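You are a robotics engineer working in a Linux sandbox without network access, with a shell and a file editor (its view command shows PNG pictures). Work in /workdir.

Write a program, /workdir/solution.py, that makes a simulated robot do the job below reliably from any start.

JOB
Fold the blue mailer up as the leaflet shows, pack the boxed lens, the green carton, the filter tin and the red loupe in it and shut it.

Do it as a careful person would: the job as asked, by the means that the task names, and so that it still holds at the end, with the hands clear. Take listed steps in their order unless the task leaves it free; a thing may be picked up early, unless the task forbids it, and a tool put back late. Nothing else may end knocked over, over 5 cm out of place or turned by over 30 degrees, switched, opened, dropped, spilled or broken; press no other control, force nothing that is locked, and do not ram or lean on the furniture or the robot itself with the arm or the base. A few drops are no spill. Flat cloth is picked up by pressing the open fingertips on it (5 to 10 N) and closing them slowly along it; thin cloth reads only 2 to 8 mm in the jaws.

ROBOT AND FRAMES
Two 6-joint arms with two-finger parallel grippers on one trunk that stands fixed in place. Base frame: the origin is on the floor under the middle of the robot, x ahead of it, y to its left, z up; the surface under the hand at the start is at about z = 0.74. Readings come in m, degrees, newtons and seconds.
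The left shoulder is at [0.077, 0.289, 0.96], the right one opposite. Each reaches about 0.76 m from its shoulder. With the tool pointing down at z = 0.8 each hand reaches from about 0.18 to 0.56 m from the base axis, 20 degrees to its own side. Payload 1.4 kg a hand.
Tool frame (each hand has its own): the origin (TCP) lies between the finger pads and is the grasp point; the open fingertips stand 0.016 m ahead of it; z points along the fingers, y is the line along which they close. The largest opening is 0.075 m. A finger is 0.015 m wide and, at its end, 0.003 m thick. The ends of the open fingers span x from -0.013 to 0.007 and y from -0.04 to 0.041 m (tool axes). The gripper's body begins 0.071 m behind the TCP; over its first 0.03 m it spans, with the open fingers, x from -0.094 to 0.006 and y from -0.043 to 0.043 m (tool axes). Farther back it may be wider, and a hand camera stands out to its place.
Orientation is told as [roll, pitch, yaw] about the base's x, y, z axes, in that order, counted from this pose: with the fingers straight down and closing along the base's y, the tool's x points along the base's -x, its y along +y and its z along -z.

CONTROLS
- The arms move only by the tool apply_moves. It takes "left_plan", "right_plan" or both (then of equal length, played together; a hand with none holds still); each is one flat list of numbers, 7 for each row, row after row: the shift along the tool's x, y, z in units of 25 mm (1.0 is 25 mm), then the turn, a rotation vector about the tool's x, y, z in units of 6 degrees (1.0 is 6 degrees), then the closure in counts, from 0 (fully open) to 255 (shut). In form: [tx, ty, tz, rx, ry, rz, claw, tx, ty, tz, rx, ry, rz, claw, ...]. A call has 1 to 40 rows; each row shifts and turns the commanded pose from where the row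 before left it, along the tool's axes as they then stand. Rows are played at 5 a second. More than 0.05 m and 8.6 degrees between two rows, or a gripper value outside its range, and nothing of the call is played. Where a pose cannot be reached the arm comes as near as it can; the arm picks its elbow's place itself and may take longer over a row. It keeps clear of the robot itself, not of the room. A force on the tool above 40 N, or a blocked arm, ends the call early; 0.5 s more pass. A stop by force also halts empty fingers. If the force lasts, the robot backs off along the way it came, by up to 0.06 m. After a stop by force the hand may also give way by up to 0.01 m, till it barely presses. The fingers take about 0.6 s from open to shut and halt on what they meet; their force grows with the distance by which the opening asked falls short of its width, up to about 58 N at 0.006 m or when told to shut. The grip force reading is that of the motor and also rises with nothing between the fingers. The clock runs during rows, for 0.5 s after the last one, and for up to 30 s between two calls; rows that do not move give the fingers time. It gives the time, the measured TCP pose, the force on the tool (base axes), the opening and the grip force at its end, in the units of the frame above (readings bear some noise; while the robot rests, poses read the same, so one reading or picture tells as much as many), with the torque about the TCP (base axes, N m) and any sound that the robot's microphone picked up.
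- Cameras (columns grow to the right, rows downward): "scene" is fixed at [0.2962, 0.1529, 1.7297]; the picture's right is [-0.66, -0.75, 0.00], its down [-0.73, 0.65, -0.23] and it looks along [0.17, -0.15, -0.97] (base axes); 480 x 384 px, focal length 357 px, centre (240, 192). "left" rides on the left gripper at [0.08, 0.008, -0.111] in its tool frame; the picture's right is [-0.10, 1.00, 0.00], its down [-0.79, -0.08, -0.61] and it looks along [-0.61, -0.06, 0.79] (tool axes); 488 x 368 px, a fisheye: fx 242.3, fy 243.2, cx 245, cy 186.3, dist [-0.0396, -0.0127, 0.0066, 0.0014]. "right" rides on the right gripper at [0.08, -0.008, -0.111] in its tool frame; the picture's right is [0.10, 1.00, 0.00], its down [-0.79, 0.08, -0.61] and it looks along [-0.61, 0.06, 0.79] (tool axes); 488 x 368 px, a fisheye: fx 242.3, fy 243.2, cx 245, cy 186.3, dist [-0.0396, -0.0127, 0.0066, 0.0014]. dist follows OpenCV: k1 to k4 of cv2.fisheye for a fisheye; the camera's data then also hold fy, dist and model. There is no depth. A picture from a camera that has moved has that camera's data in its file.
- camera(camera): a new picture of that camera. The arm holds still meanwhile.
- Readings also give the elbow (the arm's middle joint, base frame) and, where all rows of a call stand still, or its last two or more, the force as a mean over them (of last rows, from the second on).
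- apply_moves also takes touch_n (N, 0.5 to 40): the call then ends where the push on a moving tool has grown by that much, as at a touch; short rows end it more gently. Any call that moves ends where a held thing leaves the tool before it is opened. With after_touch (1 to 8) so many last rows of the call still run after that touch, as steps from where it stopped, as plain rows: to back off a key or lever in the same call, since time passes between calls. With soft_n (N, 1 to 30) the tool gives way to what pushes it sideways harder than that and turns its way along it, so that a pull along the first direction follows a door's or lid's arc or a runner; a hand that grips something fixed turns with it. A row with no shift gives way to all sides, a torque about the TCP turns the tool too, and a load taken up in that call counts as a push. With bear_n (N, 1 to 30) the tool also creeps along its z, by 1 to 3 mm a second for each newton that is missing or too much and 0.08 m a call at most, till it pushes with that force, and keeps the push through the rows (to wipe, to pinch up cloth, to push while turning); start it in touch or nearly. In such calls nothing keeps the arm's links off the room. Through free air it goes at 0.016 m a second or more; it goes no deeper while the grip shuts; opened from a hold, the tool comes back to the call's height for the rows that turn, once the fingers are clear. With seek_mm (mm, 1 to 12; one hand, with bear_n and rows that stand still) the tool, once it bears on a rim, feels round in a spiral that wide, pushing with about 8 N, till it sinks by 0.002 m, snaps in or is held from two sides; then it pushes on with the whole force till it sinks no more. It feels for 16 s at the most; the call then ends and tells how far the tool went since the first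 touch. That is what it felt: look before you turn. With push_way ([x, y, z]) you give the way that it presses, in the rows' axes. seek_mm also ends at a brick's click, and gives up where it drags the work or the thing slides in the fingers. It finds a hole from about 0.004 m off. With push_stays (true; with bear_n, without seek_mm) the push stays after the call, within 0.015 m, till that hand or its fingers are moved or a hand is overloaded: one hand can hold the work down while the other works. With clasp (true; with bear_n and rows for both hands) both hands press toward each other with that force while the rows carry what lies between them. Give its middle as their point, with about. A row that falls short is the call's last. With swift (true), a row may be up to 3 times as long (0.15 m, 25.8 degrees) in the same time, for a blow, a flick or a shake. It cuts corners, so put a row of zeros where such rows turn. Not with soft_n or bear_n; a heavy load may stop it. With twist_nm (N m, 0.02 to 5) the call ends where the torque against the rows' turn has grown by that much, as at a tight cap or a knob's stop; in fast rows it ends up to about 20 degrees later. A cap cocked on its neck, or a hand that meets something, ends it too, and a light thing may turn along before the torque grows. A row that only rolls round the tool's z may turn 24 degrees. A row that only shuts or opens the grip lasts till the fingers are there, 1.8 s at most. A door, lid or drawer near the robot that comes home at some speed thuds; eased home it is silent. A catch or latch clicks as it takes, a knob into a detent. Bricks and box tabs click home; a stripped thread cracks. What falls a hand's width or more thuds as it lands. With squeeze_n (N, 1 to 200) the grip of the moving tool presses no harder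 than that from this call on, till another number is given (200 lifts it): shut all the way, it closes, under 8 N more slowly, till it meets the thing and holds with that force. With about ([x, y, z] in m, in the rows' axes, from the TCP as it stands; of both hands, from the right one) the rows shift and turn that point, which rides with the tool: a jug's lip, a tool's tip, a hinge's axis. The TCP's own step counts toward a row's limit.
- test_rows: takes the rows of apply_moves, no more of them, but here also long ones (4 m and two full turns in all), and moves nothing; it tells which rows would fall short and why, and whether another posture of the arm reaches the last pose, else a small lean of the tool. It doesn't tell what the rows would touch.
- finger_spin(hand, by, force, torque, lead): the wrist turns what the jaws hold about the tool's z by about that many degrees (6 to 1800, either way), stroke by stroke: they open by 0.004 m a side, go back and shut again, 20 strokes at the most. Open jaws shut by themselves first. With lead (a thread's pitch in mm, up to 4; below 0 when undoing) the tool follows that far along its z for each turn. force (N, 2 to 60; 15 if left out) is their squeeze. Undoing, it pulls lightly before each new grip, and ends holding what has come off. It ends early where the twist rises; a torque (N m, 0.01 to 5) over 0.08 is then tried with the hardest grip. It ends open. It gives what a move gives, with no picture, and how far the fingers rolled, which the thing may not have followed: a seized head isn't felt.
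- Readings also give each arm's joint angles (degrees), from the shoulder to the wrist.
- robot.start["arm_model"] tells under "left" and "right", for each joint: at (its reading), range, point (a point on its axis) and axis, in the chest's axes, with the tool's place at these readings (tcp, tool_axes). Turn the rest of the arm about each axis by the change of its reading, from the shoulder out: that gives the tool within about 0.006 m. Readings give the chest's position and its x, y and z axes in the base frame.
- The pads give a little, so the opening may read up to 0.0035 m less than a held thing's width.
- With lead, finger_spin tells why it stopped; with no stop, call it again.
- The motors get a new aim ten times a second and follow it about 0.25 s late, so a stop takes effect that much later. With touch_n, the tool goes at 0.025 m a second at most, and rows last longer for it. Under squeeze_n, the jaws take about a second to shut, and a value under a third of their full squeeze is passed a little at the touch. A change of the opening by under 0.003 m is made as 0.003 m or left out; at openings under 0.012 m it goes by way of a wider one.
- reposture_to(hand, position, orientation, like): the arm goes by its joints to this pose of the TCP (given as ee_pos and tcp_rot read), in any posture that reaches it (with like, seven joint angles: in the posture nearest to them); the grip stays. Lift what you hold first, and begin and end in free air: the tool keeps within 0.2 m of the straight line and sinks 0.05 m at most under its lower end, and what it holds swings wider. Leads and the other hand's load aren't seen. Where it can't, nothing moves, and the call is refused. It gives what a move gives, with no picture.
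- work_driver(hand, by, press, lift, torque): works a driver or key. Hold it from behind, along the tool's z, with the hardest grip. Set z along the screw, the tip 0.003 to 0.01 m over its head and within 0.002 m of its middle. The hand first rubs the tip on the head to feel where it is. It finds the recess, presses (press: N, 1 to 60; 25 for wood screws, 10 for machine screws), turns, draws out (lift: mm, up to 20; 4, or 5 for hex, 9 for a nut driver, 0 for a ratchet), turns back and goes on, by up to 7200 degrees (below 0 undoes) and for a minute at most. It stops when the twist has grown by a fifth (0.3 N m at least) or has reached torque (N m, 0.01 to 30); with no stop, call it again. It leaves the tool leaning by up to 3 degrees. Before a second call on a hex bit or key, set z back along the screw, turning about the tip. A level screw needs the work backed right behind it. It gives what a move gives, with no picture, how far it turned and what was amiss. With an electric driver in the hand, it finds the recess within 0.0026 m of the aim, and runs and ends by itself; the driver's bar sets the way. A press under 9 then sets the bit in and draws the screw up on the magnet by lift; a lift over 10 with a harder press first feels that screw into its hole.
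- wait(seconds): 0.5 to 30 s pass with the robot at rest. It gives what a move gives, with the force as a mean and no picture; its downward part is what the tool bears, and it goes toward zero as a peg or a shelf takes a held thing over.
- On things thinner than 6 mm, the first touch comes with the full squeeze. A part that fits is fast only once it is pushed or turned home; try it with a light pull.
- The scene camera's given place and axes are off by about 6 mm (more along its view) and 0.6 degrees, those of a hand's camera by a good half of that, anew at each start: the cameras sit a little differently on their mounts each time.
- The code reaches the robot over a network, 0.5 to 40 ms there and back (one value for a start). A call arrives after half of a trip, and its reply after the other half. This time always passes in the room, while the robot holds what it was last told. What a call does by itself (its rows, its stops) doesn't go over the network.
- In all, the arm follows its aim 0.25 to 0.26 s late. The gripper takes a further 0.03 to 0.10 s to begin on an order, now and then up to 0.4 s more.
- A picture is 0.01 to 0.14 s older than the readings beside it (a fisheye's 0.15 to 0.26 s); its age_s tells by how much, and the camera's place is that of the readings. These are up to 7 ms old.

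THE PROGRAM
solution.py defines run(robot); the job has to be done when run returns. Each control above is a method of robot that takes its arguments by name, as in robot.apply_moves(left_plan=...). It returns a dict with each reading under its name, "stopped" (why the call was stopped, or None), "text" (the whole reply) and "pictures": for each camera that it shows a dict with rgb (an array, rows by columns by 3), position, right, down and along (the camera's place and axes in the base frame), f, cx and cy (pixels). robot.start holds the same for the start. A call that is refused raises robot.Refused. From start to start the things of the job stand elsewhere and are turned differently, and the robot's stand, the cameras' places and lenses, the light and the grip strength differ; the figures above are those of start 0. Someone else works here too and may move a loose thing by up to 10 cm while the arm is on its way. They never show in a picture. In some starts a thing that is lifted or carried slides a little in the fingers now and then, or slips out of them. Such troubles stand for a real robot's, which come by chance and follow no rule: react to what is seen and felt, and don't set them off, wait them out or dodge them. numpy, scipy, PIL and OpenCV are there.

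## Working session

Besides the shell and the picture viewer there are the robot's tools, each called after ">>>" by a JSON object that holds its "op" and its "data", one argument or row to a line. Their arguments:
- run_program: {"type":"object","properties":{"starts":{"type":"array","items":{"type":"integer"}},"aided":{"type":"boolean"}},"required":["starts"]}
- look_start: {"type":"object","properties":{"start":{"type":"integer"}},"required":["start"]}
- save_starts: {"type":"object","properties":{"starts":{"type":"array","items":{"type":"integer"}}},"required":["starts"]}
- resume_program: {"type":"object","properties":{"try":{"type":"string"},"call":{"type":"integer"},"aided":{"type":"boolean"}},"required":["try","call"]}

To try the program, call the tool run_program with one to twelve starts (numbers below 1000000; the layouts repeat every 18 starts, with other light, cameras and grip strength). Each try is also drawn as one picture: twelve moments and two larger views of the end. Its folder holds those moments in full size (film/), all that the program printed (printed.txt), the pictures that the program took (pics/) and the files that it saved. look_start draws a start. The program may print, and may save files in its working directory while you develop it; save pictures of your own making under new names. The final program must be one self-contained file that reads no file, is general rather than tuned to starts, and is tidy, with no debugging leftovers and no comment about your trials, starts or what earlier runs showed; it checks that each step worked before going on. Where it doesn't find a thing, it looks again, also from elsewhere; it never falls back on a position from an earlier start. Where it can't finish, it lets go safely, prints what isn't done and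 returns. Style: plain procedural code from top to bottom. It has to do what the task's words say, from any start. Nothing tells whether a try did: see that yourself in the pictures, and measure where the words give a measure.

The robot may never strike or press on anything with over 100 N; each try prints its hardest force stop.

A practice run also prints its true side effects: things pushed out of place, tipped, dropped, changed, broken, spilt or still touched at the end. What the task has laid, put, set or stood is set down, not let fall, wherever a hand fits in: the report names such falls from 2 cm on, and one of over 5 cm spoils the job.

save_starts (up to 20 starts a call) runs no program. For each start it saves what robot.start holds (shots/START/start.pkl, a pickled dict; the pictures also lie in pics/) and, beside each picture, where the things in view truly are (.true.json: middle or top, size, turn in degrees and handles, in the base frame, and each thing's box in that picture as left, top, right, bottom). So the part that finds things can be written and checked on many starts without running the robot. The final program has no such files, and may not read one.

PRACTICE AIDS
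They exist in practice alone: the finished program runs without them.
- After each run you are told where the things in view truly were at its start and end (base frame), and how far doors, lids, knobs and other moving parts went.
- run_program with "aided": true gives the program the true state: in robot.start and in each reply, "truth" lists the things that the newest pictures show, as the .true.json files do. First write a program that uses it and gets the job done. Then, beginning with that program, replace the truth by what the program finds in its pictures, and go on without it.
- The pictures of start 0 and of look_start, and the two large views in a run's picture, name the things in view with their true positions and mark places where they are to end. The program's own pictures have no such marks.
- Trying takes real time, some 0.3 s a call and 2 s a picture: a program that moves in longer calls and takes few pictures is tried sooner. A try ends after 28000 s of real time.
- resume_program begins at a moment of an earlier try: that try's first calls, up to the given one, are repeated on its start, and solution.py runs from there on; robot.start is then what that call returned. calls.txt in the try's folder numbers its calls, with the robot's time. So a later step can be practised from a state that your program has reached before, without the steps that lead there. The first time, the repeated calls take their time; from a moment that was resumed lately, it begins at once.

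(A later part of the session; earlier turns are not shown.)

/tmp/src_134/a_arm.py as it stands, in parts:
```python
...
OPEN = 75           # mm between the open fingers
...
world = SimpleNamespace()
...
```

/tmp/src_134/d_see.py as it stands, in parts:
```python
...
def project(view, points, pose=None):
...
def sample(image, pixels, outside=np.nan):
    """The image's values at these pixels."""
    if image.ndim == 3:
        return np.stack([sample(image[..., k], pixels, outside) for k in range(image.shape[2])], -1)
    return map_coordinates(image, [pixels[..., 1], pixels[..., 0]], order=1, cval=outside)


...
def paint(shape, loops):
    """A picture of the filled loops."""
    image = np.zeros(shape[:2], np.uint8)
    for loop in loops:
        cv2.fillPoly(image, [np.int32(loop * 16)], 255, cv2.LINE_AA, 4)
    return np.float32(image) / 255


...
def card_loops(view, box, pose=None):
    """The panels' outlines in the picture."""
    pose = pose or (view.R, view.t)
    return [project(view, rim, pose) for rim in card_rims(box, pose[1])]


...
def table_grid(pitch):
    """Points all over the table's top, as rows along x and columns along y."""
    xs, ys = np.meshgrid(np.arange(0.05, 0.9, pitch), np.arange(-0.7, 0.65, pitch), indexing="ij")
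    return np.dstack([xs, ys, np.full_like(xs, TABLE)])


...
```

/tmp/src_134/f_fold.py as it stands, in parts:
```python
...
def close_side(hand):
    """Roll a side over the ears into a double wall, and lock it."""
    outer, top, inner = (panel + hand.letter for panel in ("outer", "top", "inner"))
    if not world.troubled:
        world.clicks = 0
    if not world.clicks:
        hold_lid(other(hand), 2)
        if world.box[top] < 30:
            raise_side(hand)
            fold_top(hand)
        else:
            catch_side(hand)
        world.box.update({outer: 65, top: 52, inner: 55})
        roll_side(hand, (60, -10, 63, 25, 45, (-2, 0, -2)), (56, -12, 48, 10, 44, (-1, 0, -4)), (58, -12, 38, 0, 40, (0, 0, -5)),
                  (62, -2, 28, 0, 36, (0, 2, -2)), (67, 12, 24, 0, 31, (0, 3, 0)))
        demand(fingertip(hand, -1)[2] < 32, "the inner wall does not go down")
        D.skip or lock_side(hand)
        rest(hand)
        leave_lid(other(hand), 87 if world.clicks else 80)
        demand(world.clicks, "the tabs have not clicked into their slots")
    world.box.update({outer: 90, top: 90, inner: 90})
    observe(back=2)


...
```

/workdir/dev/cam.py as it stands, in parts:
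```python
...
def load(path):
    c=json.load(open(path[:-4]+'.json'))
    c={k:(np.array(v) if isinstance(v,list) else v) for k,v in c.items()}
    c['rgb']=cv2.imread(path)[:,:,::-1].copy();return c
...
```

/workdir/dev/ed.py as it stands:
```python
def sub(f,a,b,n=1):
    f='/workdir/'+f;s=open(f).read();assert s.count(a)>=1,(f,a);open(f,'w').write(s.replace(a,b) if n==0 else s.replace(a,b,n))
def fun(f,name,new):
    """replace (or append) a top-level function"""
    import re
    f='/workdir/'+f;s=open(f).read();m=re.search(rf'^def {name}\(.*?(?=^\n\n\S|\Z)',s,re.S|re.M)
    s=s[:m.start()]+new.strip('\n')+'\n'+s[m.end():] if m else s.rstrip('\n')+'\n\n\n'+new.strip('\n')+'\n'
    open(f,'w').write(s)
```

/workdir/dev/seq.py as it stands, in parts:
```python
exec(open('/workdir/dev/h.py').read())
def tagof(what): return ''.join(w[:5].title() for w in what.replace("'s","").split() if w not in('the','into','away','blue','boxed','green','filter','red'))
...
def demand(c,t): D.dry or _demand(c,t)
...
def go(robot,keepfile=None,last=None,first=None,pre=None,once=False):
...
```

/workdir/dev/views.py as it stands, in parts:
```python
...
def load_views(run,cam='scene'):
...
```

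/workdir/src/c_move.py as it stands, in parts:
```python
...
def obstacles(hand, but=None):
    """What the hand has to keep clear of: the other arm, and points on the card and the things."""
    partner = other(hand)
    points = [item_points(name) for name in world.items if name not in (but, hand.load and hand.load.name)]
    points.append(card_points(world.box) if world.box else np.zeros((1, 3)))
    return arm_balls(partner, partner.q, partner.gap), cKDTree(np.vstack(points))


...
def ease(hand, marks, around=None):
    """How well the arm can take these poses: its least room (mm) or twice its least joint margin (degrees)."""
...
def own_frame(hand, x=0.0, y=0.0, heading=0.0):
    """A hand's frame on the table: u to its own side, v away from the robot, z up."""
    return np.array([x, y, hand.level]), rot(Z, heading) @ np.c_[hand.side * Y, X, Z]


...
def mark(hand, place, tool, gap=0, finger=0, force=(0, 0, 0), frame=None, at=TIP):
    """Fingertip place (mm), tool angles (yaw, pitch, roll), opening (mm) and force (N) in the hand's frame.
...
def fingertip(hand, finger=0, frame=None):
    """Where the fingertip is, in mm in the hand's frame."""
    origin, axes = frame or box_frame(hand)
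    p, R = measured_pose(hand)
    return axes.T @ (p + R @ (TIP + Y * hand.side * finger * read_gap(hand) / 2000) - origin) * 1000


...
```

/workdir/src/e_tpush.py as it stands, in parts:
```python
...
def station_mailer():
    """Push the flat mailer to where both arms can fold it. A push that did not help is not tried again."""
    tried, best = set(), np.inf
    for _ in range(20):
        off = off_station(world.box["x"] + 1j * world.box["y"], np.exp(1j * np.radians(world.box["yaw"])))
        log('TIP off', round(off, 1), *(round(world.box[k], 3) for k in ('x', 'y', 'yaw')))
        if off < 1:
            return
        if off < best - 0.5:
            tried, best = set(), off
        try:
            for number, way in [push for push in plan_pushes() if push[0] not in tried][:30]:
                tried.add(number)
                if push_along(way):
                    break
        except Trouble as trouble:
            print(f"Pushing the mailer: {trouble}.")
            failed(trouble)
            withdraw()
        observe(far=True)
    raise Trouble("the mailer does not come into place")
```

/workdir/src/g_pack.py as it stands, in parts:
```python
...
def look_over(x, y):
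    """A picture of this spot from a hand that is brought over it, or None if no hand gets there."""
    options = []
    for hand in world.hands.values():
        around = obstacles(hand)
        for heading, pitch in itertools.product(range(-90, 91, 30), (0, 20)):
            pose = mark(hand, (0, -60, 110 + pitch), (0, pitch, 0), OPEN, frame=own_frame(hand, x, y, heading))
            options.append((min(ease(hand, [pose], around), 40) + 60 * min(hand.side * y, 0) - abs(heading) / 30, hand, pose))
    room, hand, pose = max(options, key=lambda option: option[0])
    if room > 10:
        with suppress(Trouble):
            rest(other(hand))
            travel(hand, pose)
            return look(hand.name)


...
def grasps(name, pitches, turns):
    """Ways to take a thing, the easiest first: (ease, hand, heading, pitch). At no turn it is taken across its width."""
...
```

```bash
cd /workdir && for r in runs/*_start*; do [ -f $r/log.txt ] && grep -h "TIP.*(67, 24)" $r/log.txt | sed 's/TIP //; s/  */ /g; s/\[ /[/g' | sed "s|^|${r#runs/} |"; done | python3 -c "
import sys,re,collections
c=collections.Counter()
for l in sys.stdin:
    m=re.search(r'\[(-?\d+) (-?\d+) (-?\d+)\]',l); z=int(m[3]); c[z]+=1
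    if z>=32: print(l.strip()[:150])
print(sorted(c.items()))"; grep -l "does not go down" runs/*/log.txt runs/*/printed.txt | tr '\n' ' '; sed -n '/^def find_leaflet/,/^$/p' src/*.py; sed -n 100,125p src/e_start.py
```

```text
126_start55 596 r (67, 24) [80 46 62] F [9 -11 10] g32 o8 lid=11 topR=43 innerR=72 wingL=-2 X=378 Y=-3 yaw=-85 tilt=10
129_start71 496 r (67, 24) [61 19 33] F [0 -3 2] g30 o10 innerR=45
[(21, 2), (22, 1), (23, 9), (24, 10), (25, 21), (26, 20), (27, 14), (28, 6), (29, 12), (30, 6), (31, 7), (33, 1), (62, 1)]
runs/106_start21/log.txt runs/126_start55/log.txt runs/129_start71/log.txt runs/106_start21/printed.txt runs/126_start55/printed.txt runs/129_start71/printed.txt runs/135_start124/printed.txt runs/135_start128/printed.txt def find_leaflet(view):
    """How far away the leaflet's foot is, to judge by the nearest of its blue drawings."""
    grid = table_grid(0.005)
    card = cv2.dilate(paint(view.rgb.shape, card_loops(view, world.box)), np.ones((7, 7)))
    blue = sample(view.votes - card, project(view, grid), 0) > 0.3
    blue = cv2.erode(np.uint8(blue & (np.abs(grid[..., 1]) < 0.3) & (grid[..., 0] > 0.58)), np.ones((5, 7)))
    return grid[blue > 0, 0].min() - 0.04 if blue.any() else 0.6
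# ---------------------------------------------------------------- seeing the things

    log('TIP level', np.round(heights, 1), hand.friction.round(2))
    rest(hand)


def measure_robot():
    """Find the flat mailer, and use its known outline to measure the arms and the cameras."""
    view = look("scene")
    for hand in world.hands.values():
        choose_rest(hand, view)
        rest(hand)
    view = look("scene")
    first = overview("left") if world.troubled else view
    world.box = fit_mailer(first, search_mailer(first, dict.fromkeys([*PANELS, "x", "y", "yaw"], 0)), {})[0]
    world.far = find_leaflet(view)
    calibrate({hand.name: survey(hand) for hand in world.hands.values()})
    set_gauge()
    world.scene_error = fit_camera(look("scene"), (0.6, 6.0), (8, 5, 3, 2))[0]
    log('TIP scene', world.scene_error.round(1))
    for hand in world.hands.values():
        feel_level(hand)
```

```bash
cd /workdir && python3 - <<'E'
import sys
sys.path.insert(0,'/workdir/dev')
from ed import *
sub('src/f_fold.py','demand(fingertip(hand, -1)[2] < 32, "the inner','demand(fingertip(hand, -1)[2] < 45, "the inner')
sub('src/e_tpush.py','''    for _ in range(20):
        off = off_station''','''    for count in range(20):
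        off = off_station''')
sub('src/e_tpush.py','''        if off < 1:
            return''','''        if off < max(1, count / 8) + 0.5 * world.troubled:      # where room is short, nearly there will do
            return''')
E
cat > solution.py <<'E'
exec(open('/workdir/dev/seq.py').read())
def run(robot): go(robot,last='SlideMailePlace')
E
cat src/h_job.py | sed -n 1,80p
```

```text
# ---------------------------------------------------------------- the job

def recover():
    """Bring the hands to rest, stand a thing that is still held back on the table, and look at the mailer anew."""
    withdraw()
    for hand in world.hands.values():
        if hand.load:
            with suppress(Trouble):
                put_down(hand, hand.load.frame, hand.load.pitch)
            with suppress(Trouble):
                rest(hand)
    if world.box:
        if world.box["back"] > 80 and max(world.box["innerL"], world.box["innerR"]) < 90:
            world.box["back"] = 75      # till a side is locked, the back wall springs back
        with suppress(Trouble):
            observe(**{panel: 10 for panel in ("back", "outerL", "outerR") if 10 < world.box[panel] < 87})


def attempt(what, tries, step):
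    """Do a step again till it passes its checks. Tells whether it did."""
    world.tried = []
    for count in range(tries):
        world.troubled = count
        try:
            step()
            return True
        except Trouble as trouble:
            print(f"Trying to {what}: {trouble}.")
            failed(trouble)
            recover()
    return False


def lid_hand():
    """The hand on the lid's side of the mailer."""
    return world.hands[1 if abs(wrap(world.box["yaw"])) < 90 else -1]


def in_the_middle(step, *arguments):
    """Do a step once the mailer, if it has crept away, is back in its place."""
    turn_mailer(world.hands[1])
    step(*arguments)


def list_steps():
    """Each step of the job: what it is, how often it may be tried, and the function that does it."""
    left, right = world.hands.values()
    steps = [("measure the arms", 2, measure_robot)]
    steps += [(f"find the {name}", 2, partial(find_item, name)) for name in ITEMS]
    steps += [(f"clear the {name} away", 6, partial(clear_away, name)) for name in ITEMS]
    steps += [("slide the mailer into place", 2, station_mailer),
              ("crease the front wall", 4, lambda: start_front_wall(other(lid_hand()))),
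              ("fold the tuck flap", 4, lambda: fold_tuck(lid_hand())),
              ("fold the back wall", 3, lambda: fold_back_wall(lid_hand())),
              ("fold the front wall", 3, lambda: fold_front_wall(other(lid_hand()))),
              ("turn the mailer", 4, lambda: turn_mailer(lid_hand()))]
    for hand in (right, left):
        steps += [(f"fold the {hand.name} back ear", 3, partial(in_the_middle, fold_back_ear, hand)),
                  (f"fold the {hand.name} front ear", 3, partial(in_the_middle, fold_front_ear, hand)),
                  (f"crease the {hand.name} side", 3, partial(in_the_middle, crease_side, hand)),
                  (f"lock the {hand.name} side", 3, partial(in_the_middle, close_side, hand))]
    steps += [("fold the lid's wings", 3, partial(in_the_middle, fold_wings)),
              ("straighten the mailer", 3, partial(turn_mailer, left))]
    steps += [(f"pack the {name}", 6, partial(pack, name)) for name in ITEMS]
    return steps + [("shut the lid", 8, partial(shut_lid, right))]


def run(robot):
    vars(world).update(robot=robot, reply=robot.start, box={}, items={}, shapes={}, handled=set(), packed=[], far=0.6,
                       scene_error=np.zeros(6), clicks=0)
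    world.hands = {1: make_hand("left", 1), -1: make_hand("right", -1)}
    steps = list_steps()
    while steps and attempt(*steps[0]):
        steps.pop(0)
    print("Not done: " + ", ".join(step[0] for step in steps) + "." if steps else "The mailer is folded, packed and shut.")
```

>>> {"op": "run_program", "data": {
  "starts": [129,146],
  "aided": true
}}

```text
start 129: the program ran to its end; ended at 393 s after 225 calls; force stops 0; side effects: none; picture: runs/137_start129/film.png
truly, at the start (base frame, m): blue mailer middle [0.401, 0.036, 0.741], turned -69.0 degrees; boxed lens middle [0.477, 0.282, 0.753], turned -70.0 degrees; blue mailer inside top [0.405, 0.037, 0.743], turned -69.0 degrees; green carton middle [0.352, 0.294, 0.751], turned 22.0 degrees; filter tin middle [0.354, -0.229, 0.75], turned 145.0 degrees; red loupe middle [0.66, -0.083, 0.754], turned -6.0 degrees; blue mailer front wall middle [0.319, 0.005, 0.741], turned to 0.0 degrees (shut 90.0, open 0.0); blue mailer right front ear middle [0.361, -0.104, 0.741], turned to -0.0 degrees (shut 90.0, open 0.0); blue mailer left front ear middle [0.279, 0.113, 0.741], turned to -0.0 degrees (shut 90.0, open 0.0); blue mailer right outer wall middle [0.444, -0.079, 0.741], turned to -0.0 degrees (shut 90.0, open 0.0); blue mailer right wall top middle [0.456, -0.109, 0.741], turned to 0.0 degrees (shut 90.0, open 0.0); blue mailer right inner wall middle [0.467, -0.139, 0.741], turned to 0.0 degrees (shut 90.0, open 0.0); blue mailer left outer wall middle [0.357, 0.15, 0.741], turned to -0.0 degrees (shut 90.0, open 0.0); blue mailer back wall middle [0.483, 0.067, 0.741], turned to -0.0 degrees (shut 90.0, open 0.0); blue mailer left wall top middle [0.346, 0.18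, 0.741], turned to 0.0 degrees (shut 90.0, open 0.0); blue mailer right back ear middle [0.523, -0.042, 0.741], turned to 0.0 degrees (shut 90.0, open 0.0)
truly, at the end (base frame, m): blue mailer middle [0.401, 0.035, 0.742], turned -69.0 degrees; boxed lens middle [0.477, 0.282, 0.753], turned -70.0 degrees; blue mailer inside top [0.404, 0.037, 0.743], turned -69.0 degrees; green carton middle [0.352, 0.294, 0.751], turned 22.0 degrees; filter tin middle [0.354, -0.229, 0.75], turned 145.0 degrees; red loupe middle [0.66, -0.083, 0.754], turned -6.0 degrees; blue mailer left inner wall middle [0.335, 0.21, 0.742], turned to -0.0 degrees (shut 90.0, open 0.0); blue mailer left wall top middle [0.346, 0.18, 0.742], turned to 0.1 degrees (shut 90.0, open 0.0); blue mailer left outer wall middle [0.357, 0.15, 0.742], turned to 0.0 degrees (shut 90.0, open 0.0); blue mailer left back ear middle [0.441, 0.175, 0.742], turned to 0.0 degrees (shut 90.0, open 0.0); blue mailer left front ear middle [0.278, 0.113, 0.742], turned to 0.0 degrees (shut 90.0, open 0.0); blue mailer right front ear middle [0.361, -0.104, 0.742], turned to 0.0 degrees (shut 90.0, open 0.0); blue mailer right inner wall middle [0.467, -0.139, 0.742], turned to -0.0 degrees (shut 90.0, open 0.0); blue mailer left lid wing middle [0.528, 0.194, 0.742], turned to 0.0 degrees (shut 90.0, open 0.0); blue mailer right wall top middle [0.455, -0.109, 0.742], turned to 0.1 degrees (shut 90.0, open 0.0); blue mailer right outer wall middle [0.444, -0.079, 0.742], turned to 0.0 degrees (shut 90.0, open 0.0)
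truly, parts that move: blue mailer front wall turns from 90 (shut) to 0 (open) degrees: 0 at the start, 0 to 0 on the way, 0 at the end; blue mailer right front ear turns from 90 (shut) to 0 (open) degrees: -0 at the start, -0 to -0 on the way, 0 at the end; blue mailer left front ear turns from 90 (shut) to 0 (open) degrees: -0 at the start, -0 to -0 on the way, 0 at the end; blue mailer right outer wall turns from 90 (shut) to 0 (open) degrees: -0 at the start, -0 to -0 on the way, 0 at the end; blue mailer right wall top turns from 90 (shut) to 0 (open) degrees: 0 at the start, 0 to 0.1 on the way, 0.1 at the end; blue mailer right inner wall turns from 90 (shut) to 0 (open) degrees: 0 at the start, 0 to 0 on the way, -0 at the end; blue mailer left outer wall turns from 90 (shut) to 0 (open) degrees: -0 at the start, -0 to -0 on the way, 0 at the end; blue mailer back wall turns from 90 (shut) to 0 (open) degrees: -0 at the start, -0 to -0 on the way, -0 at the end
Trying to find the red loupe: the red loupe is not to be seen.
Trying to find the red loupe: the red loupe is not to be seen.

start 146: the program ran to its end; ended at 673 s after 304 calls; force stops 0; side effects: none; picture: runs/137_start146/film.png
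truly, at the start (base frame, m): blue mailer middle [0.338, -0.044, 0.741], turned -125.0 degrees; boxed lens middle [0.407, 0.303, 0.753], turned 112.0 degrees; blue mailer inside top [0.341, -0.046, 0.743], turned -125.0 degrees; green carton middle [0.207, 0.219, 0.751], turned -23.0 degrees; filter tin middle [0.294, -0.278, 0.75], turned -35.0 degrees; red loupe middle [0.27, -0.458, 0.754], turned -85.0 degrees; blue mailer front wall middle [0.266, 0.007, 0.741], turned to 0.0 degrees (shut 90.0, open 0.0); blue mailer left front ear middle [0.335, 0.101, 0.741], turned to -0.0 degrees (shut 90.0, open 0.0); blue mailer left outer wall middle [0.409, 0.056, 0.741], turned to -0.0 degrees (shut 90.0, open 0.0); blue mailer right front ear middle [0.2, -0.088, 0.741], turned to -0.0 degrees (shut 90.0, open 0.0); blue mailer left wall top middle [0.428, 0.082, 0.741], turned to 0.0 degrees (shut 90.0, open 0.0); blue mailer left inner wall middle [0.446, 0.108, 0.741], turned to 0.0 degrees (shut 90.0, open 0.0); blue mailer right back ear middle [0.341, -0.189, 0.741], turned to 0.0 degrees (shut 90.0, open 0.0); blue mailer right outer wall middle [0.267, -0.144, 0.741], turned to -0.0 degrees (shut 90.0, open 0.0); blue mailer back wall middle [0.41, -0.095, 0.741], turned to -0.0 degrees (shut 90.0, open 0.0); blue mailer right wall top middle [0.248, -0.17, 0.741], turned to 0.0 degrees (shut 90.0, open 0.0)
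truly, at the end (base frame, m): blue mailer middle [0.372, 0.034, 0.742], turned -172.0 degrees; boxed lens middle [0.387, 0.4, 0.753], turned 150.0 degrees; blue mailer inside top [0.373, 0.03, 0.743], turned -172.0 degrees; green carton middle [0.51, 0.403, 0.751], turned 90.0 degrees; filter tin middle [0.443, -0.4, 0.75], turned 84.0 degrees; red loupe middle [0.27, -0.458, 0.754], turned -85.0 degrees; blue mailer tuck flap middle [0.406, -0.221, 0.742], turned to -0.1 degrees (shut 90.0, open 0.0); blue mailer right lid wing middle [0.293, -0.154, 0.742], turned to 0.0 degrees (shut 90.0, open 0.0); blue mailer lid middle [0.395, -0.139, 0.742], turned to 0.0 degrees (shut 90.0, open 0.0); blue mailer front wall middle [0.361, 0.121, 0.742], turned to 0.0 degrees (shut 90.0, open 0.0); blue mailer right front ear middle [0.246, 0.105, 0.742], turned to 0.0 degrees (shut 90.0, open 0.0); blue mailer left front ear middle [0.476, 0.135, 0.742], turned to 0.0 degrees (shut 90.0, open 0.0); blue mailer right back ear middle [0.269, -0.067, 0.742], turned to 0.0 degrees (shut 90.0, open 0.0); blue mailer left lid wing middle [0.498, -0.126, 0.742], turned to 0.0 degrees (shut 90.0, open 0.0); blue mailer back wall middle [0.384, -0.053, 0.742], turned to -0.0 degrees (shut 90.0, open 0.0); blue mailer right outer wall middle [0.251, 0.018, 0.742], turned to -0.0 degrees (shut 90.0, open 0.0)
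truly, parts that move: blue mailer front wall turns from 90 (shut) to 0 (open) degrees: 0 at the start, 0 to 0.1 on the way, 0 at the end; blue mailer left front ear turns from 90 (shut) to 0 (open) degrees: -0 at the start, -0 to -0 on the way, 0 at the end; blue mailer left outer wall turns from 90 (shut) to 0 (open) degrees: -0 at the start, -0 to 0.1 on the way, 0 at the end; blue mailer right front ear turns from 90 (shut) to 0 (open) degrees: -0 at the start, -0 to -0 on the way, 0 at the end; blue mailer left wall top turns from 90 (shut) to 0 (open) degrees: 0 at the start, -0.1 to 0 on the way, -0 at the end; blue mailer left inner wall turns from 90 (shut) to 0 (open) degrees: 0 at the start, 0 to 0.1 on the way, 0 at the end; blue mailer right back ear turns from 90 (shut) to 0 (open) degrees: 0 at the start, 0 to 0 on the way, 0 at the end; blue mailer right outer wall turns from 90 (shut) to 0 (open) degrees: -0 at the start, -0 to 0.1 on the way, -0 at the end
```

```bash
cd /workdir; grep -h "TIP off" runs/137_start146/log.txt | sed 's/.*TIP off//' | tr '\n' '|'; echo; grep -h "loupe" runs/137_start129/log.txt | grep -v retry | cut -c1-130 | head -22; cat > /tmp/f.py <<'E'
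exec(open('/workdir/dev/views.py').read())
import glob
for r in ('137_start129','137_start146'):
    k=sorted(glob.glob(f'/workdir/runs/{r}/*MeasuArms*'))
    d=pickle.load(open(k[0],'rb')); w=d if isinstance(d,dict) else d[0]
    print(r,k[0].split('/')[-1],type(d), [ (kk,w[kk]) for kk in w if kk=='far'], list(w)[:12])
E
python3 /tmp/f.py
```

```text
 9.3 0.342 -0.041 -124.855| 7.4 0.371 -0.054 -138.631| 6.0 0.364 -0.029 -142.148| 5.8 0.37 -0.031 -143.871| 5.2 0.388 -0.042 -152.495| 6.1 0.374 -0.053 -147.111| 6.6 0.395 -0.077 -154.897| 5.7 0.396 -0.056 -154.847| 2.5 0.385 0.021 -161.966| 1.4 0.373 0.024 -172.279| 1.4 0.375 0.026 -169.634| 1.4 0.371 0.026 -173.434| 3.5 0.381 -0.021 179.793| 1.5 0.372 0.031 -172.03|
TIP found (38, 38, 28) red loupe 0.48 [ 0.658 -0.088  0.   ] err -1 2 0
TIP found (38, 38, 28) red loupe 0.48 [ 0.658 -0.088  0.   ] err -1 2 0
TIP found (38, 38, 28) red loupe 0.47 [ 0.658 -0.088  0.   ] err -1 2 0
TIP found (38, 38, 28) red loupe 0.47 [ 0.658 -0.088  0.   ] err -1 2 0
TIP found (38, 38, 28) red loupe 0.47 [ 0.658 -0.088  0.   ] err -1 2 0
TIP found (38, 38, 28) red loupe 0.06 [ 0.37  -0.241  0.   ] err -289 -151 0
TIP found (38, 38, 28) red loupe 0.48 [ 0.658 -0.088  0.   ] err -1 2 0
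TIP found (38, 38, 28) red loupe 0.00 [0.469 0.284 0.   ] err -190 374 0
TIP found (38, 38, 28) red loupe 0.47 [ 0.658 -0.088  0.   ] err -1 2 0
TIP found (38, 38, 28) red loupe 0.00 [ 0.603 -0.53   0.   ] err -56 -440 0
TIP found (38, 38, 28) red loupe 0.47 [ 0.658 -0.088  0.   ] err -1 2 0
TIP found (38, 38, 28) red loupe 0.01 [ 0.372 -0.247  0.   ] err -287 -157 0
TIP found (38, 38, 28) red loupe 0.19 [ 0.626 -0.113  0.   ] err -33 -23 0
TIP found (38, 38, 28) red loupe 0.01 [0.755 0.217 0.   ] err 96 307 0
TIP found (38, 38, 28) red loupe 0.47 [ 0.658 -0.088  0.   ] err -1 2 0
TIP found (38, 38, 28) red loupe 0.00 [0.313 0.524 0.   ] err -346 613 0
TIP found (38, 38, 28) red loupe 0.48 [ 0.658 -0.088  0.   ] err -1 2 0
TIP found (38, 38, 28) red loupe 0.47 [ 0.658 -0.088  0.   ] err -1 2 0
TIP found (38, 38, 28) red loupe 0.47 [ 0.658 -0.088  0.   ] err -1 2 0
TIP found (38, 38, 28) red loupe 0.47 [ 0.658 -0.088  0.   ] err -1 2 0
TIP found (38, 38, 28) red loupe 0.47 [ 0.658 -0.088  0.   ] err -1 2 0
TIP found (38, 38, 28) red loupe 0.47 [ 0.658 -0.088  0.   ] err -1 2 0
137_start129 keep_MeasuArms.pkl <class 'dict'> [] ['w', 'n', 'truth']
137_start146 keep_MeasuArms.pkl <class 'dict'> [] ['w', 'n', 'truth']
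```

```bash
cd /workdir && sed -n '/^def begin/,/^@/p' dev/h.py | head -30; cat > /tmp/f.py <<'E'
exec(open('/workdir/dev/views.py').read())
import glob
for r in sorted(glob.glob('/workdir/runs/1[23][0-9]_start*/keep_MeasuArms.pkl')):
    w=pickle.load(open(r,'rb'))['w']; w=w if isinstance(w,dict) else vars(w)
    s=int(r.split('start')[1].split('/')[0]); print(s%18,s,round(w['far'],3))
E
python3 /tmp/f.py | sort -n | awk '{a[$1]=a[$1]" "$3} END{for(k=0;k<18;k++)print k":"a[k]}'
```

```text
def begin(robot,cal=None,keepfile=None):
    world.robot=Spy(robot);world.reply=robot.start;world.box={};world.far=0.6;world.items={};world.scene_error=np.zeros(6);world.clicks=0;world.handled=set();world.shapes={n:i.shapes[0] for n,i in ITEMS.items()}
    if keepfile:
        k=pickle.load(open(glob.glob(f'/workdir/runs/{keepfile[0]}*/keep_{keepfile[1]}.pkl')[0],'rb'));vars(world).update(k['w']);D.n=k['n'];D.truth={**k['truth'],**D.truth}
        for h in world.hands.values(): vars(h).setdefault('friction',FRICTION_BAND);vars(h).setdefault('level',TABLE+(0.0028 if keepfile[0]=='079' else 0));vars(h).setdefault('load',None);vars(h).setdefault('most_lead',MOST_LEAD);vars(h).setdefault('holds',None);vars(h).setdefault('way_out',[]);h.force=h.force if len(h.force)==6 else wrench(h.force,h.aim[1]@TIP)
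        if D.dry: D.truth=k['truth'];robot.sync()
        else: world.reply=world.robot.wait(seconds=0.5)
    else:
        world.hands={1:make_hand('left',1),-1:make_hand('right',-1)}
        if cal:
            B=pickle.load(open(f'/workdir/dev/{cal}.pkl','rb'))
            for h in world.hands.values(): old_cal(h,B[h.name])
    if (cal or keepfile) and not hasattr(world.hands[1],'rest'): v=look('scene');[choose_rest(h,v) for h in world.hands.values()]
    return world.hands[1],world.hands[-1]
def finish():
    if not D.dry: pickle.dump(D.pics,open('pics.pkl','wb'))
    for k,v in D.warn.items(): print('  near',k,v)
def panel_points():
    if not hasattr(D,'pp'):
        D.pp={}
        for n,v in _m.PAN.items():
            P=np.array(v[3],np.float32);g=np.mgrid[P[:,0].min():P[:,0].max()+1:6,P[:,1].min():P[:,1].max()+1:6].reshape(2,-1).T
            e=np.vstack([np.linspace(a,b,int(np.linalg.norm(a-b)/4)+2) for a,b in zip(P,np.roll(P,1,0))])
            g=np.vstack([e]+[p for p in g if cv2.pointPolygonTest(P,tuple(map(float,p)),False)>0]);D.pp[n]=np.c_[g/1000,np.zeros(len(g))]
    F=_m.frames(world.box);R=rot(Z,world.box['yaw']);t=np.array([world.box['x'],world.box['y'],.7415])
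    return {n:(P@F[n][0].T+F[n][1])@R.T+t for n,P in D.pp.items()}
_send=send
def send(hand,path,**k):
    if D.dry and world.box:
        from scipy.spatial import cKDTree
0: 0.685
1: 0.6 0.6 0.625
2: 0.6 0.6 0.59 0.605
3: 0.77 0.715 0.715 0.715 0.725
4: 0.655 0.655 0.645
5: 0.755 0.735
6: 0.645 0.655
7: 0.64 0.625
8: 0.685 0.685 0.685
9: 0.65 0.64
10: 0.725
11: 0.735 0.735
12: 0.655
13: 0.675
14: 0.69 0.69 0.695
15: 0.745
16: 0.71 0.71 0.725
17: 0.785 0.795 0.755 0.755
```

```bash
cd /workdir && python3 - <<'E'
import sys
sys.path.insert(0,'/workdir/dev')
from ed import *
sub('src/e_tpush.py','''    tried, best = set(), np.inf
    for count in range(20):''','''    tried, best, vain = set(), np.inf, 0
    for _ in range(20):''')
sub('src/e_tpush.py','''        if off < max(1, count / 8) + 0.5 * world.troubled:      # where room is short, nearly there will do
            return
        if off < best - 0.5:
            tried, best = set(), off
''','''        vain += 1
        if off < best - 0.5:
            tried, best, vain = set(), off, 0
        if off < min(1 + 0.5 * vain, 2):        # where pushes get it no nearer, nearly there will do
            return
''')
E
cat > /tmp/lo.py <<'E'
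exec(open('/workdir/dev/views.py').read())
k=pickle.load(open('/workdir/runs/137_start129/keep_FindTin.pkl','rb'));vars(world).update(k['w']);print('far',world.far)
for (x,y) in [(0.658,-0.088),(0.70,-0.3),(0.66,-0.5),(0.62,0.0),(0.66,0.2),(0.65,0.5),(0.25,-0.25),(0.22,-0.5)]:
  out=[]
  for back,pitch in ((60,0),(60,20),(90,35),(130,20),(130,35),(170,45)):
    best=-200
    for hand in world.hands.values():
        around=obstacles(hand)
        for heading in range(-90,91,30):
            pose=mark(hand,(0,-back,110+min(pitch,20)),(0,pitch,0),OPEN,frame=own_frame(hand,x,y,heading))
            best=max(best,min(ease(hand,[pose],around),40)+60*min(hand.side*y,0)-abs(heading)/30)
    out.append(round(best))
  print((x,y),out)
world.items['red loupe']=(0.658,-0.088,0)
print([(round(g[0]),g[1].name,g[2],g[3]) for g in grasps('red loupe',(0,20,35,50),(0,180))[:5]])
E
python3 /tmp/lo.py; sed -n 136,215p src/g_pack.py | grep -n "grasps(" 
```

```text
far 0.7699999999999996
(0.658, -0.088) [-100, -100, 40, 40, 40, 40]
(0.7, -0.3) [-100, -100, 40, 40, 40, 40]
(0.66, -0.5) [-100, -100, 40, 40, 40, 40]
(0.62, 0.0) [-100, -100, 40, 40, 40, 40]
(0.66, 0.2) [-100, -100, 40, 40, 40, 40]
(0.65, 0.5) [-100, -100, 40, 40, 40, 40]
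(0.25, -0.25) [25, 26, 21, 21, 21, 20]
(0.22, -0.5) [39, 39, 25, 25, 25, -41]
[(36, 'right', 60, 50), (24, 'right', 40, 50), (19, 'right', 20, 35), (6, 'right', -20, 50), (5, 'right', 20, 50)]
56:    for room, hand, heading, pitch in grasps(name, (0, 15, 30, 45, 55, -15, -30), (0, 90, 180, 270))[:3]:
```

```bash
cd /workdir && python3 - <<'E'
import sys
sys.path.insert(0,'/workdir/dev')
from ed import *
sub('src/g_pack.py','''        for heading, pitch in itertools.product(range(-90, 91, 30), (0, 20)):
            pose = mark(hand, (0, -60, 110 + pitch), (0, pitch, 0), OPEN, frame=own_frame(hand, x, y, heading))''','''        for heading, (back, z, pitch) in itertools.product(range(-90, 91, 30), ((60, 110, 0), (60, 130, 20), (90, 130, 35))):
            pose = mark(hand, (0, -back, z), (0, pitch, 0), OPEN, frame=own_frame(hand, x, y, heading))''')
E
sed -n '/^def table_grid/,/^$/p' src/*.py; cat > /tmp/lf.py <<'E'
exec(open('/workdir/dev/views.py').read())
import glob,os,collections
res=collections.defaultdict(list)
def fl(view,h):
    grid = table_grid(0.005)+h*Z
    card = cv2.dilate(paint(view.rgb.shape, card_loops(view, world.box)), np.ones((7, 7)))
    blue = sample(view.votes - card, project(view, grid), 0) > 0.3
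    blue = cv2.erode(np.uint8(blue & (np.abs(grid[..., 1]) < 0.3) & (grid[..., 0] > 0.58-h/2)), np.ones((5, 7)))
    return grid[blue > 0, 0].min() if blue.any() else np.nan
seen=set()
for r in sorted(glob.glob('/workdir/runs/1[0-3][0-9]_start*/keep_MeasuArms.pkl'))[::-1]:
    run=r.split('/')[3]; s=int(run.split('start')[1])
    if s in seen or not os.path.exists(f'/workdir/runs/{run}/pics.pkl'): continue
    try:
        vars(world).update(pickle.load(open(r,'rb'))['w']); V=[v for v in load_views(run) if v.tag=='MeasuArms']; v=V[1]
    except Exception as e: continue
    seen.add(s)
    res[s%18].append([s,*(round(fl(v,h)*1000) if fl(v,h)==fl(v,h) else 0 for h in(0,.02,.04,.06)),*np.round(v.t,2)])
for k in sorted(res):
    if len(res[k])>1:
        print(k,' | '.join(' '.join(str(a) for a in x[:5]) for x in res[k]))
for i in range(4): print(i,np.mean([np.std([x[1+i] for x in v if x[1+i]]) for v in res.values() if len(v)>1]), np.mean([x[1+i] for v in res.values() for x in v if x[1+i] and x[1]]))
print([x for x in res[3]])
E
timeout 550 python3 /tmp/lf.py
```

```text
def table_grid(pitch):
    """Points all over the table's top, as rows along x and columns along y."""
    xs, ys = np.meshgrid(np.arange(0.05, 0.9, pitch), np.arange(-0.7, 0.65, pitch), indexing="ij")
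    return np.dstack([xs, ys, np.full_like(xs, TABLE)])

0 72 725 715 705 700 | 36 755 740 730 720 | 18 745 735 725 720
1 73 665 650 635 625 | 55 0 0 0 0 | 37 655 635 620 605 | 19 665 655 645 635
2 146 635 625 615 610 | 110 640 635 625 615 | 74 645 630 610 595 | 38 640 630 625 615 | 20 645 635 625 615
3 129 810 770 730 685 | 75 765 755 745 740 | 57 755 750 740 730 | 39 765 755 740 730 | 21 785 775 760 750
4 76 685 675 665 655 | 58 695 685 675 665 | 40 690 675 665 655 | 22 705 695 690 680
5 77 775 760 750 740 | 59 795 775 760 745 | 41 795 790 780 770
6 78 695 685 680 670 | 60 685 670 660 645 | 42 695 685 675 665 | 24 690 680 670 660
7 79 665 660 650 640 | 61 680 670 660 650 | 43 655 645 635 625 | 25 670 660 650 640
8 62 725 715 710 700 | 26 720 710 700 690
9 81 680 675 665 655 | 63 690 680 670 655 | 45 685 680 670 660
10 64 765 755 745 735 | 28 750 740 730 720
11 65 775 760 750 735 | 47 780 770 765 755 | 29 780 775 765 755
12 66 695 685 675 665 | 48 690 680 670 655
13 67 715 685 680 645 | 49 690 685 675 665
14 104 730 725 715 705 | 68 735 725 720 710 | 50 740 735 725 715
15 69 785 775 765 760 | 51 785 775 770 760
16 106 750 740 730 720 | 70 765 755 745 730 | 52 765 755 745 740
17 107 825 815 805 795 | 71 795 790 780 770 | 1907 835 830 820 810 | 53 820 810 805 795
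0 7.102055556987939 725.2631578947369
1 6.417292957420033 714.4736842105264
2 7.287032633022637 704.1228070175439
3 8.858180034609951 692.8947368421053
[[129, 810, 770, 730, 685, np.float64(-0.06), np.float64(-0.98), np.float64(1.16)], [75, 765, 755, 745, 740, np.float64(0.27), np.float64(-0.14), np.float64(1.78)], [57, 755, 750, 740, 730, np.float64(0.34), np.float64(-0.01), np.float64(1.77)], [39, 765, 755, 740, 730, np.float64(0.15), np.float64(-0.17), np.float64(1.74)], [21, 785, 775, 760, 750, np.float64(0.18), np.float64(-0.05), np.float64(1.77)]]
```

```bash
cd /workdir && F=$(grep -l "^def find_leaflet" src/*.py) && python3 - $F <<'E'
import sys
sys.path.insert(0,'/workdir/dev')
from ed import *
f=sys.argv[1]
sub(f,'''    """How far away the leaflet's foot is, to judge by the nearest of its blue drawings."""
    grid = table_grid(0.005)
''','''    """How far away the leaflet's foot is, to judge by the nearest of its blue drawings, which begin a little above the table."""
    grid = table_grid(0.005) + 0.025 * Z
''')
sub(f,'(grid[..., 0] > 0.58)), np.ones((5, 7)))','(grid[..., 0] > 0.57)), np.ones((5, 7)))')
sub(f,'grid[blue > 0, 0].min() - 0.04 if','grid[blue > 0, 0].min() - 0.027 if')
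E
cat > solution.py <<'E'
exec(open('/workdir/dev/seq.py').read())
def run(robot): go(robot)
E
```

```text
(no output)
```

>>> {"op": "run_program", "data": {
  "starts": [128,129,146],
  "aided": true
}}

```text
start 128: the program ran to its end; ended at 1995 s after 827 calls; force stops 0; side effects: none; picture: runs/138_start128/film.png
truly, at the start (base frame, m): blue mailer middle [0.338, -0.044, 0.741], turned -125.0 degrees; boxed lens middle [0.407, 0.303, 0.753], turned 112.0 degrees; blue mailer inside top [0.341, -0.046, 0.743], turned -125.0 degrees; green carton middle [0.207, 0.219, 0.751], turned -23.0 degrees; filter tin middle [0.294, -0.278, 0.75], turned -35.0 degrees; red loupe middle [0.27, -0.458, 0.754], turned -85.0 degrees; blue mailer right back ear middle [0.341, -0.189, 0.741], turned to 0.0 degrees (shut 90.0, open 0.0); blue mailer right lid wing middle [0.421, -0.23, 0.741], turned to 0.0 degrees (shut 90.0, open 0.0); blue mailer right outer wall middle [0.267, -0.144, 0.741], turned to -0.0 degrees (shut 90.0, open 0.0); blue mailer right wall top middle [0.248, -0.17, 0.741], turned to 0.0 degrees (shut 90.0, open 0.0); blue mailer right inner wall middle [0.23, -0.196, 0.741], turned to 0.0 degrees (shut 90.0, open 0.0); blue mailer back wall middle [0.41, -0.095, 0.741], turned to -0.0 degrees (shut 90.0, open 0.0); blue mailer lid middle [0.48, -0.145, 0.741], turned to -0.0 degrees (shut 90.0, open 0.0); blue mailer front wall middle [0.266, 0.007, 0.741], turned to 0.0 degrees (shut 90.0, open 0.0); blue mailer left front ear middle [0.335, 0.101, 0.741], turned to -0.0 degrees (shut 90.0, open 0.0); blue mailer right front ear middle [0.2, -0.088, 0.741], turned to -0.0 degrees (shut 90.0, open 0.0)
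truly, at the end (base frame, m): blue mailer middle [0.4, -0.003, 0.741], turned -92.0 degrees; boxed lens middle [0.428, 0.021, 0.756], turned 176.0 degrees; blue mailer inside top [0.404, -0.003, 0.743], turned -92.0 degrees; green carton middle [0.424, -0.031, 0.754], turned -4.0 degrees; filter tin middle [0.38, 0.024, 0.753], turned 145.0 degrees; red loupe middle [0.375, -0.034, 0.757], turned 35.0 degrees; blue mailer left wall top middle [0.403, 0.088, 0.8], turned to 87.2 degrees (shut 90.0, open 0.0); blue mailer left outer wall middle [0.404, 0.091, 0.771], turned to 89.5 degrees (shut 90.0, open 0.0); blue mailer left inner wall middle [0.403, 0.084, 0.771], turned to 92.1 degrees (shut 90.0, open 0.0); blue mailer left lid wing middle [0.403, 0.075, 0.776], turned to 103.3 degrees (shut 90.0, open 0.0); blue mailer right wall top middle [0.397, -0.093, 0.8], turned to 89.6 degrees (shut 90.0, open 0.0); blue mailer right outer wall middle [0.397, -0.096, 0.771], turned to 89.5 degrees (shut 90.0, open 0.0); blue mailer right inner wall middle [0.397, -0.089, 0.771], turned to 89.7 degrees (shut 90.0, open 0.0); blue mailer front wall middle [0.341, 0.0, 0.77], turned to 89.5 degrees (shut 90.0, open 0.0); blue mailer tuck flap middle [0.347, -0.001, 0.769], turned to 95.6 degrees (shut 90.0, open 0.0); blue mailer lid middle [0.401, -0.003, 0.797], turned to 91.2 degrees (shut 90.0, open 0.0)
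truly, parts that move: blue mailer right back ear turns from 90 (shut) to 0 (open) degrees: 0 at the start, 0 to 172 on the way, 89.5 at the end; blue mailer right lid wing turns from 90 (shut) to 0 (open) degrees: 0 at the start, -0.9 to 172 on the way, 102.6 at the end; blue mailer right outer wall turns from 90 (shut) to 0 (open) degrees: -0 at the start, -0 to 91.7 on the way, 89.5 at the end; blue mailer right wall top turns from 90 (shut) to 0 (open) degrees: 0 at the start, -0.4 to 97.6 on the way, 89.6 at the end; blue mailer right inner wall turns from 90 (shut) to 0 (open) degrees: 0 at the start, -0.2 to 104.6 on the way, 89.7 at the end; blue mailer back wall turns from 90 (shut) to 0 (open) degrees: -0 at the start, -0 to 132.3 on the way, 91.2 at the end; blue mailer lid turns from 90 (shut) to 0 (open) degrees: -0 at the start, -0.1 to 91.5 on the way, 91.2 at the end; blue mailer front wall turns from 90 (shut) to 0 (open) degrees: 0 at the start, 0 to 161.5 on the way, 89.5 at the end
Trying to clear the filter tin away: the filter tin is no longer where it was.

start 129: the program ran to its end; ended at 536 s after 248 calls; force stops 0; side effects: none; picture: runs/138_start129/film.png
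truly, at the start (base frame, m): blue mailer middle [0.401, 0.036, 0.741], turned -69.0 degrees; boxed lens middle [0.477, 0.282, 0.753], turned -70.0 degrees; blue mailer inside top [0.405, 0.037, 0.743], turned -69.0 degrees; green carton middle [0.352, 0.294, 0.751], turned 22.0 degrees; filter tin middle [0.354, -0.229, 0.75], turned 145.0 degrees; red loupe middle [0.66, -0.083, 0.754], turned -6.0 degrees; blue mailer front wall middle [0.319, 0.005, 0.741], turned to 0.0 degrees (shut 90.0, open 0.0); blue mailer right front ear middle [0.361, -0.104, 0.741], turned to -0.0 degrees (shut 90.0, open 0.0); blue mailer left front ear middle [0.279, 0.113, 0.741], turned to -0.0 degrees (shut 90.0, open 0.0); blue mailer right outer wall middle [0.444, -0.079, 0.741], turned to -0.0 degrees (shut 90.0, open 0.0); blue mailer right wall top middle [0.456, -0.109, 0.741], turned to 0.0 degrees (shut 90.0, open 0.0); blue mailer right inner wall middle [0.467, -0.139, 0.741], turned to 0.0 degrees (shut 90.0, open 0.0); blue mailer left outer wall middle [0.357, 0.15, 0.741], turned to -0.0 degrees (shut 90.0, open 0.0); blue mailer back wall middle [0.483, 0.067, 0.741], turned to -0.0 degrees (shut 90.0, open 0.0); blue mailer left wall top middle [0.346, 0.18, 0.741], turned to 0.0 degrees (shut 90.0, open 0.0); blue mailer right back ear middle [0.523, -0.042, 0.741], turned to 0.0 degrees (shut 90.0, open 0.0)
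truly, at the end (base frame, m): blue mailer middle [0.401, 0.035, 0.742], turned -69.0 degrees; boxed lens middle [0.506, 0.405, 0.753], turned -30.0 degrees; blue mailer inside top [0.404, 0.037, 0.743], turned -69.0 degrees; green carton middle [0.348, 0.301, 0.751], turned 22.0 degrees; filter tin middle [0.354, -0.229, 0.75], turned 145.0 degrees; red loupe middle [0.66, -0.083, 0.754], turned -6.0 degrees; blue mailer left inner wall middle [0.334, 0.21, 0.742], turned to -0.0 degrees (shut 90.0, open 0.0); blue mailer left wall top middle [0.346, 0.18, 0.742], turned to 0.1 degrees (shut 90.0, open 0.0); blue mailer left outer wall middle [0.357, 0.15, 0.742], turned to 0.0 degrees (shut 90.0, open 0.0); blue mailer left back ear middle [0.44, 0.175, 0.742], turned to 0.0 degrees (shut 90.0, open 0.0); blue mailer left front ear middle [0.278, 0.113, 0.742], turned to 0.0 degrees (shut 90.0, open 0.0); blue mailer right front ear middle [0.361, -0.104, 0.742], turned to 0.0 degrees (shut 90.0, open 0.0); blue mailer right inner wall middle [0.467, -0.139, 0.742], turned to -0.0 degrees (shut 90.0, open 0.0); blue mailer left lid wing middle [0.528, 0.194, 0.742], turned to 0.0 degrees (shut 90.0, open 0.0); blue mailer right wall top middle [0.456, -0.109, 0.742], turned to 0.0 degrees (shut 90.0, open 0.0); blue mailer right outer wall middle [0.444, -0.079, 0.742], turned to 0.0 degrees (shut 90.0, open 0.0)
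truly, parts that move: blue mailer front wall turns from 90 (shut) to 0 (open) degrees: 0 at the start, 0 to 0 on the way, 0 at the end; blue mailer right front ear turns from 90 (shut) to 0 (open) degrees: -0 at the start, -0 to -0 on the way, 0 at the end; blue mailer left front ear turns from 90 (shut) to 0 (open) degrees: -0 at the start, -0 to -0 on the way, 0 at the end; blue mailer right outer wall turns from 90 (shut) to 0 (open) degrees: -0 at the start, -0 to -0 on the way, 0 at the end; blue mailer right wall top turns from 90 (shut) to 0 (open) degrees: 0 at the start, 0 to 0 on the way, 0 at the end; blue mailer right inner wall turns from 90 (shut) to 0 (open) degrees: 0 at the start, 0 to 0 on the way, -0 at the end; blue mailer left outer wall turns from 90 (shut) to 0 (open) degrees: -0 at the start, -0 to -0 on the way, 0 at the end; blue mailer back wall turns from 90 (shut) to 0 (open) degrees: -0 at the start, -0 to -0 on the way, -0 at the end
Trying to clear the boxed lens away: the boxed lens is no longer where it was.
Trying to clear the green carton away: the left arm was stopped: stopped in row 1 (left hand): the held thing left the tool; the commanded pose is now the measured one.
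Trying to clear the green carton away: the green carton is no longer where it was.
Trying to clear the green carton away: the green carton is no longer where it was.
Trying to clear the green carton away: the green carton is no longer where it was.
Trying to clear the green carton away: the green carton is no longer where it was.
Trying to clear the green carton away: the green carton is no longer where it was.

start 146: the program ran to its end; ended at 1902 s after 789 calls; force stops 0; side effects: none; picture: runs/138_start146/film.png
truly, at the start (base frame, m): blue mailer middle [0.338, -0.044, 0.741], turned -125.0 degrees; boxed lens middle [0.407, 0.303, 0.753], turned 112.0 degrees; blue mailer inside top [0.341, -0.046, 0.743], turned -125.0 degrees; green carton middle [0.207, 0.219, 0.751], turned -23.0 degrees; filter tin middle [0.294, -0.278, 0.75], turned -35.0 degrees; red loupe middle [0.27, -0.458, 0.754], turned -85.0 degrees; blue mailer front wall middle [0.266, 0.007, 0.741], turned to 0.0 degrees (shut 90.0, open 0.0); blue mailer left front ear middle [0.335, 0.101, 0.741], turned to -0.0 degrees (shut 90.0, open 0.0); blue mailer left outer wall middle [0.409, 0.056, 0.741], turned to -0.0 degrees (shut 90.0, open 0.0); blue mailer right front ear middle [0.2, -0.088, 0.741], turned to -0.0 degrees (shut 90.0, open 0.0); blue mailer left wall top middle [0.428, 0.082, 0.741], turned to 0.0 degrees (shut 90.0, open 0.0); blue mailer left inner wall middle [0.446, 0.108, 0.741], turned to 0.0 degrees (shut 90.0, open 0.0); blue mailer right back ear middle [0.341, -0.189, 0.741], turned to 0.0 degrees (shut 90.0, open 0.0); blue mailer right outer wall middle [0.267, -0.144, 0.741], turned to -0.0 degrees (shut 90.0, open 0.0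); blue mailer back wall middle [0.41, -0.095, 0.741], turned to -0.0 degrees (shut 90.0, open 0.0); blue mailer right wall top middle [0.248, -0.17, 0.741], turned to 0.0 degrees (shut 90.0, open 0.0)
truly, at the end (base frame, m): blue mailer middle [0.389, 0.002, 0.741], turned -91.0 degrees; boxed lens middle [0.419, 0.025, 0.756], turned 179.0 degrees; blue mailer inside top [0.393, 0.002, 0.743], turned -91.0 degrees; green carton middle [0.418, -0.027, 0.754], turned -2.0 degrees; filter tin middle [0.368, 0.03, 0.753], turned -172.0 degrees; red loupe middle [0.365, -0.027, 0.757], turned 36.0 degrees; blue mailer left wall top middle [0.391, 0.092, 0.8], turned to 87.8 degrees (shut 90.0, open 0.0); blue mailer right wall top middle [0.388, -0.088, 0.8], turned to 89.6 degrees (shut 90.0, open 0.0); blue mailer left outer wall middle [0.391, 0.096, 0.771], turned to 89.5 degrees (shut 90.0, open 0.0); blue mailer left inner wall middle [0.391, 0.088, 0.771], turned to 91.5 degrees (shut 90.0, open 0.0); blue mailer right outer wall middle [0.388, -0.091, 0.771], turned to 89.5 degrees (shut 90.0, open 0.0); blue mailer left lid wing middle [0.391, 0.079, 0.776], turned to 103.1 degrees (shut 90.0, open 0.0); blue mailer right inner wall middle [0.388, -0.084, 0.771], turned to 89.7 degrees (shut 90.0, open 0.0); blue mailer right lid wing middle [0.388, -0.075, 0.776], turned to 103.1 degrees (shut 90.0, open 0.0); blue mailer front wall middle [0.33, 0.003, 0.77], turned to 89.5 degrees (shut 90.0, open 0.0); blue mailer lid middle [0.39, 0.002, 0.797], turned to 91.3 degrees (shut 90.0, open 0.0)
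truly, parts that move: blue mailer front wall turns from 90 (shut) to 0 (open) degrees: 0 at the start, 0 to 161.8 on the way, 89.5 at the end; blue mailer left front ear turns from 90 (shut) to 0 (open) degrees: -0 at the start, -78.9 to 170 on the way, 89.5 at the end; blue mailer left outer wall turns from 90 (shut) to 0 (open) degrees: -0 at the start, -0 to 90.8 on the way, 89.5 at the end; blue mailer right front ear turns from 90 (shut) to 0 (open) degrees: -0 at the start, -78.9 to 170.2 on the way, 89.5 at the end; blue mailer left wall top turns from 90 (shut) to 0 (open) degrees: 0 at the start, 0 to 98.8 on the way, 87.8 at the end; blue mailer left inner wall turns from 90 (shut) to 0 (open) degrees: 0 at the start, 0 to 111.2 on the way, 91.5 at the end; blue mailer right back ear turns from 90 (shut) to 0 (open) degrees: 0 at the start, 0 to 172 on the way, 89.5 at the end; blue mailer right outer wall turns from 90 (shut) to 0 (open) degrees: -0 at the start, -0 to 91.2 on the way, 89.5 at the end
```

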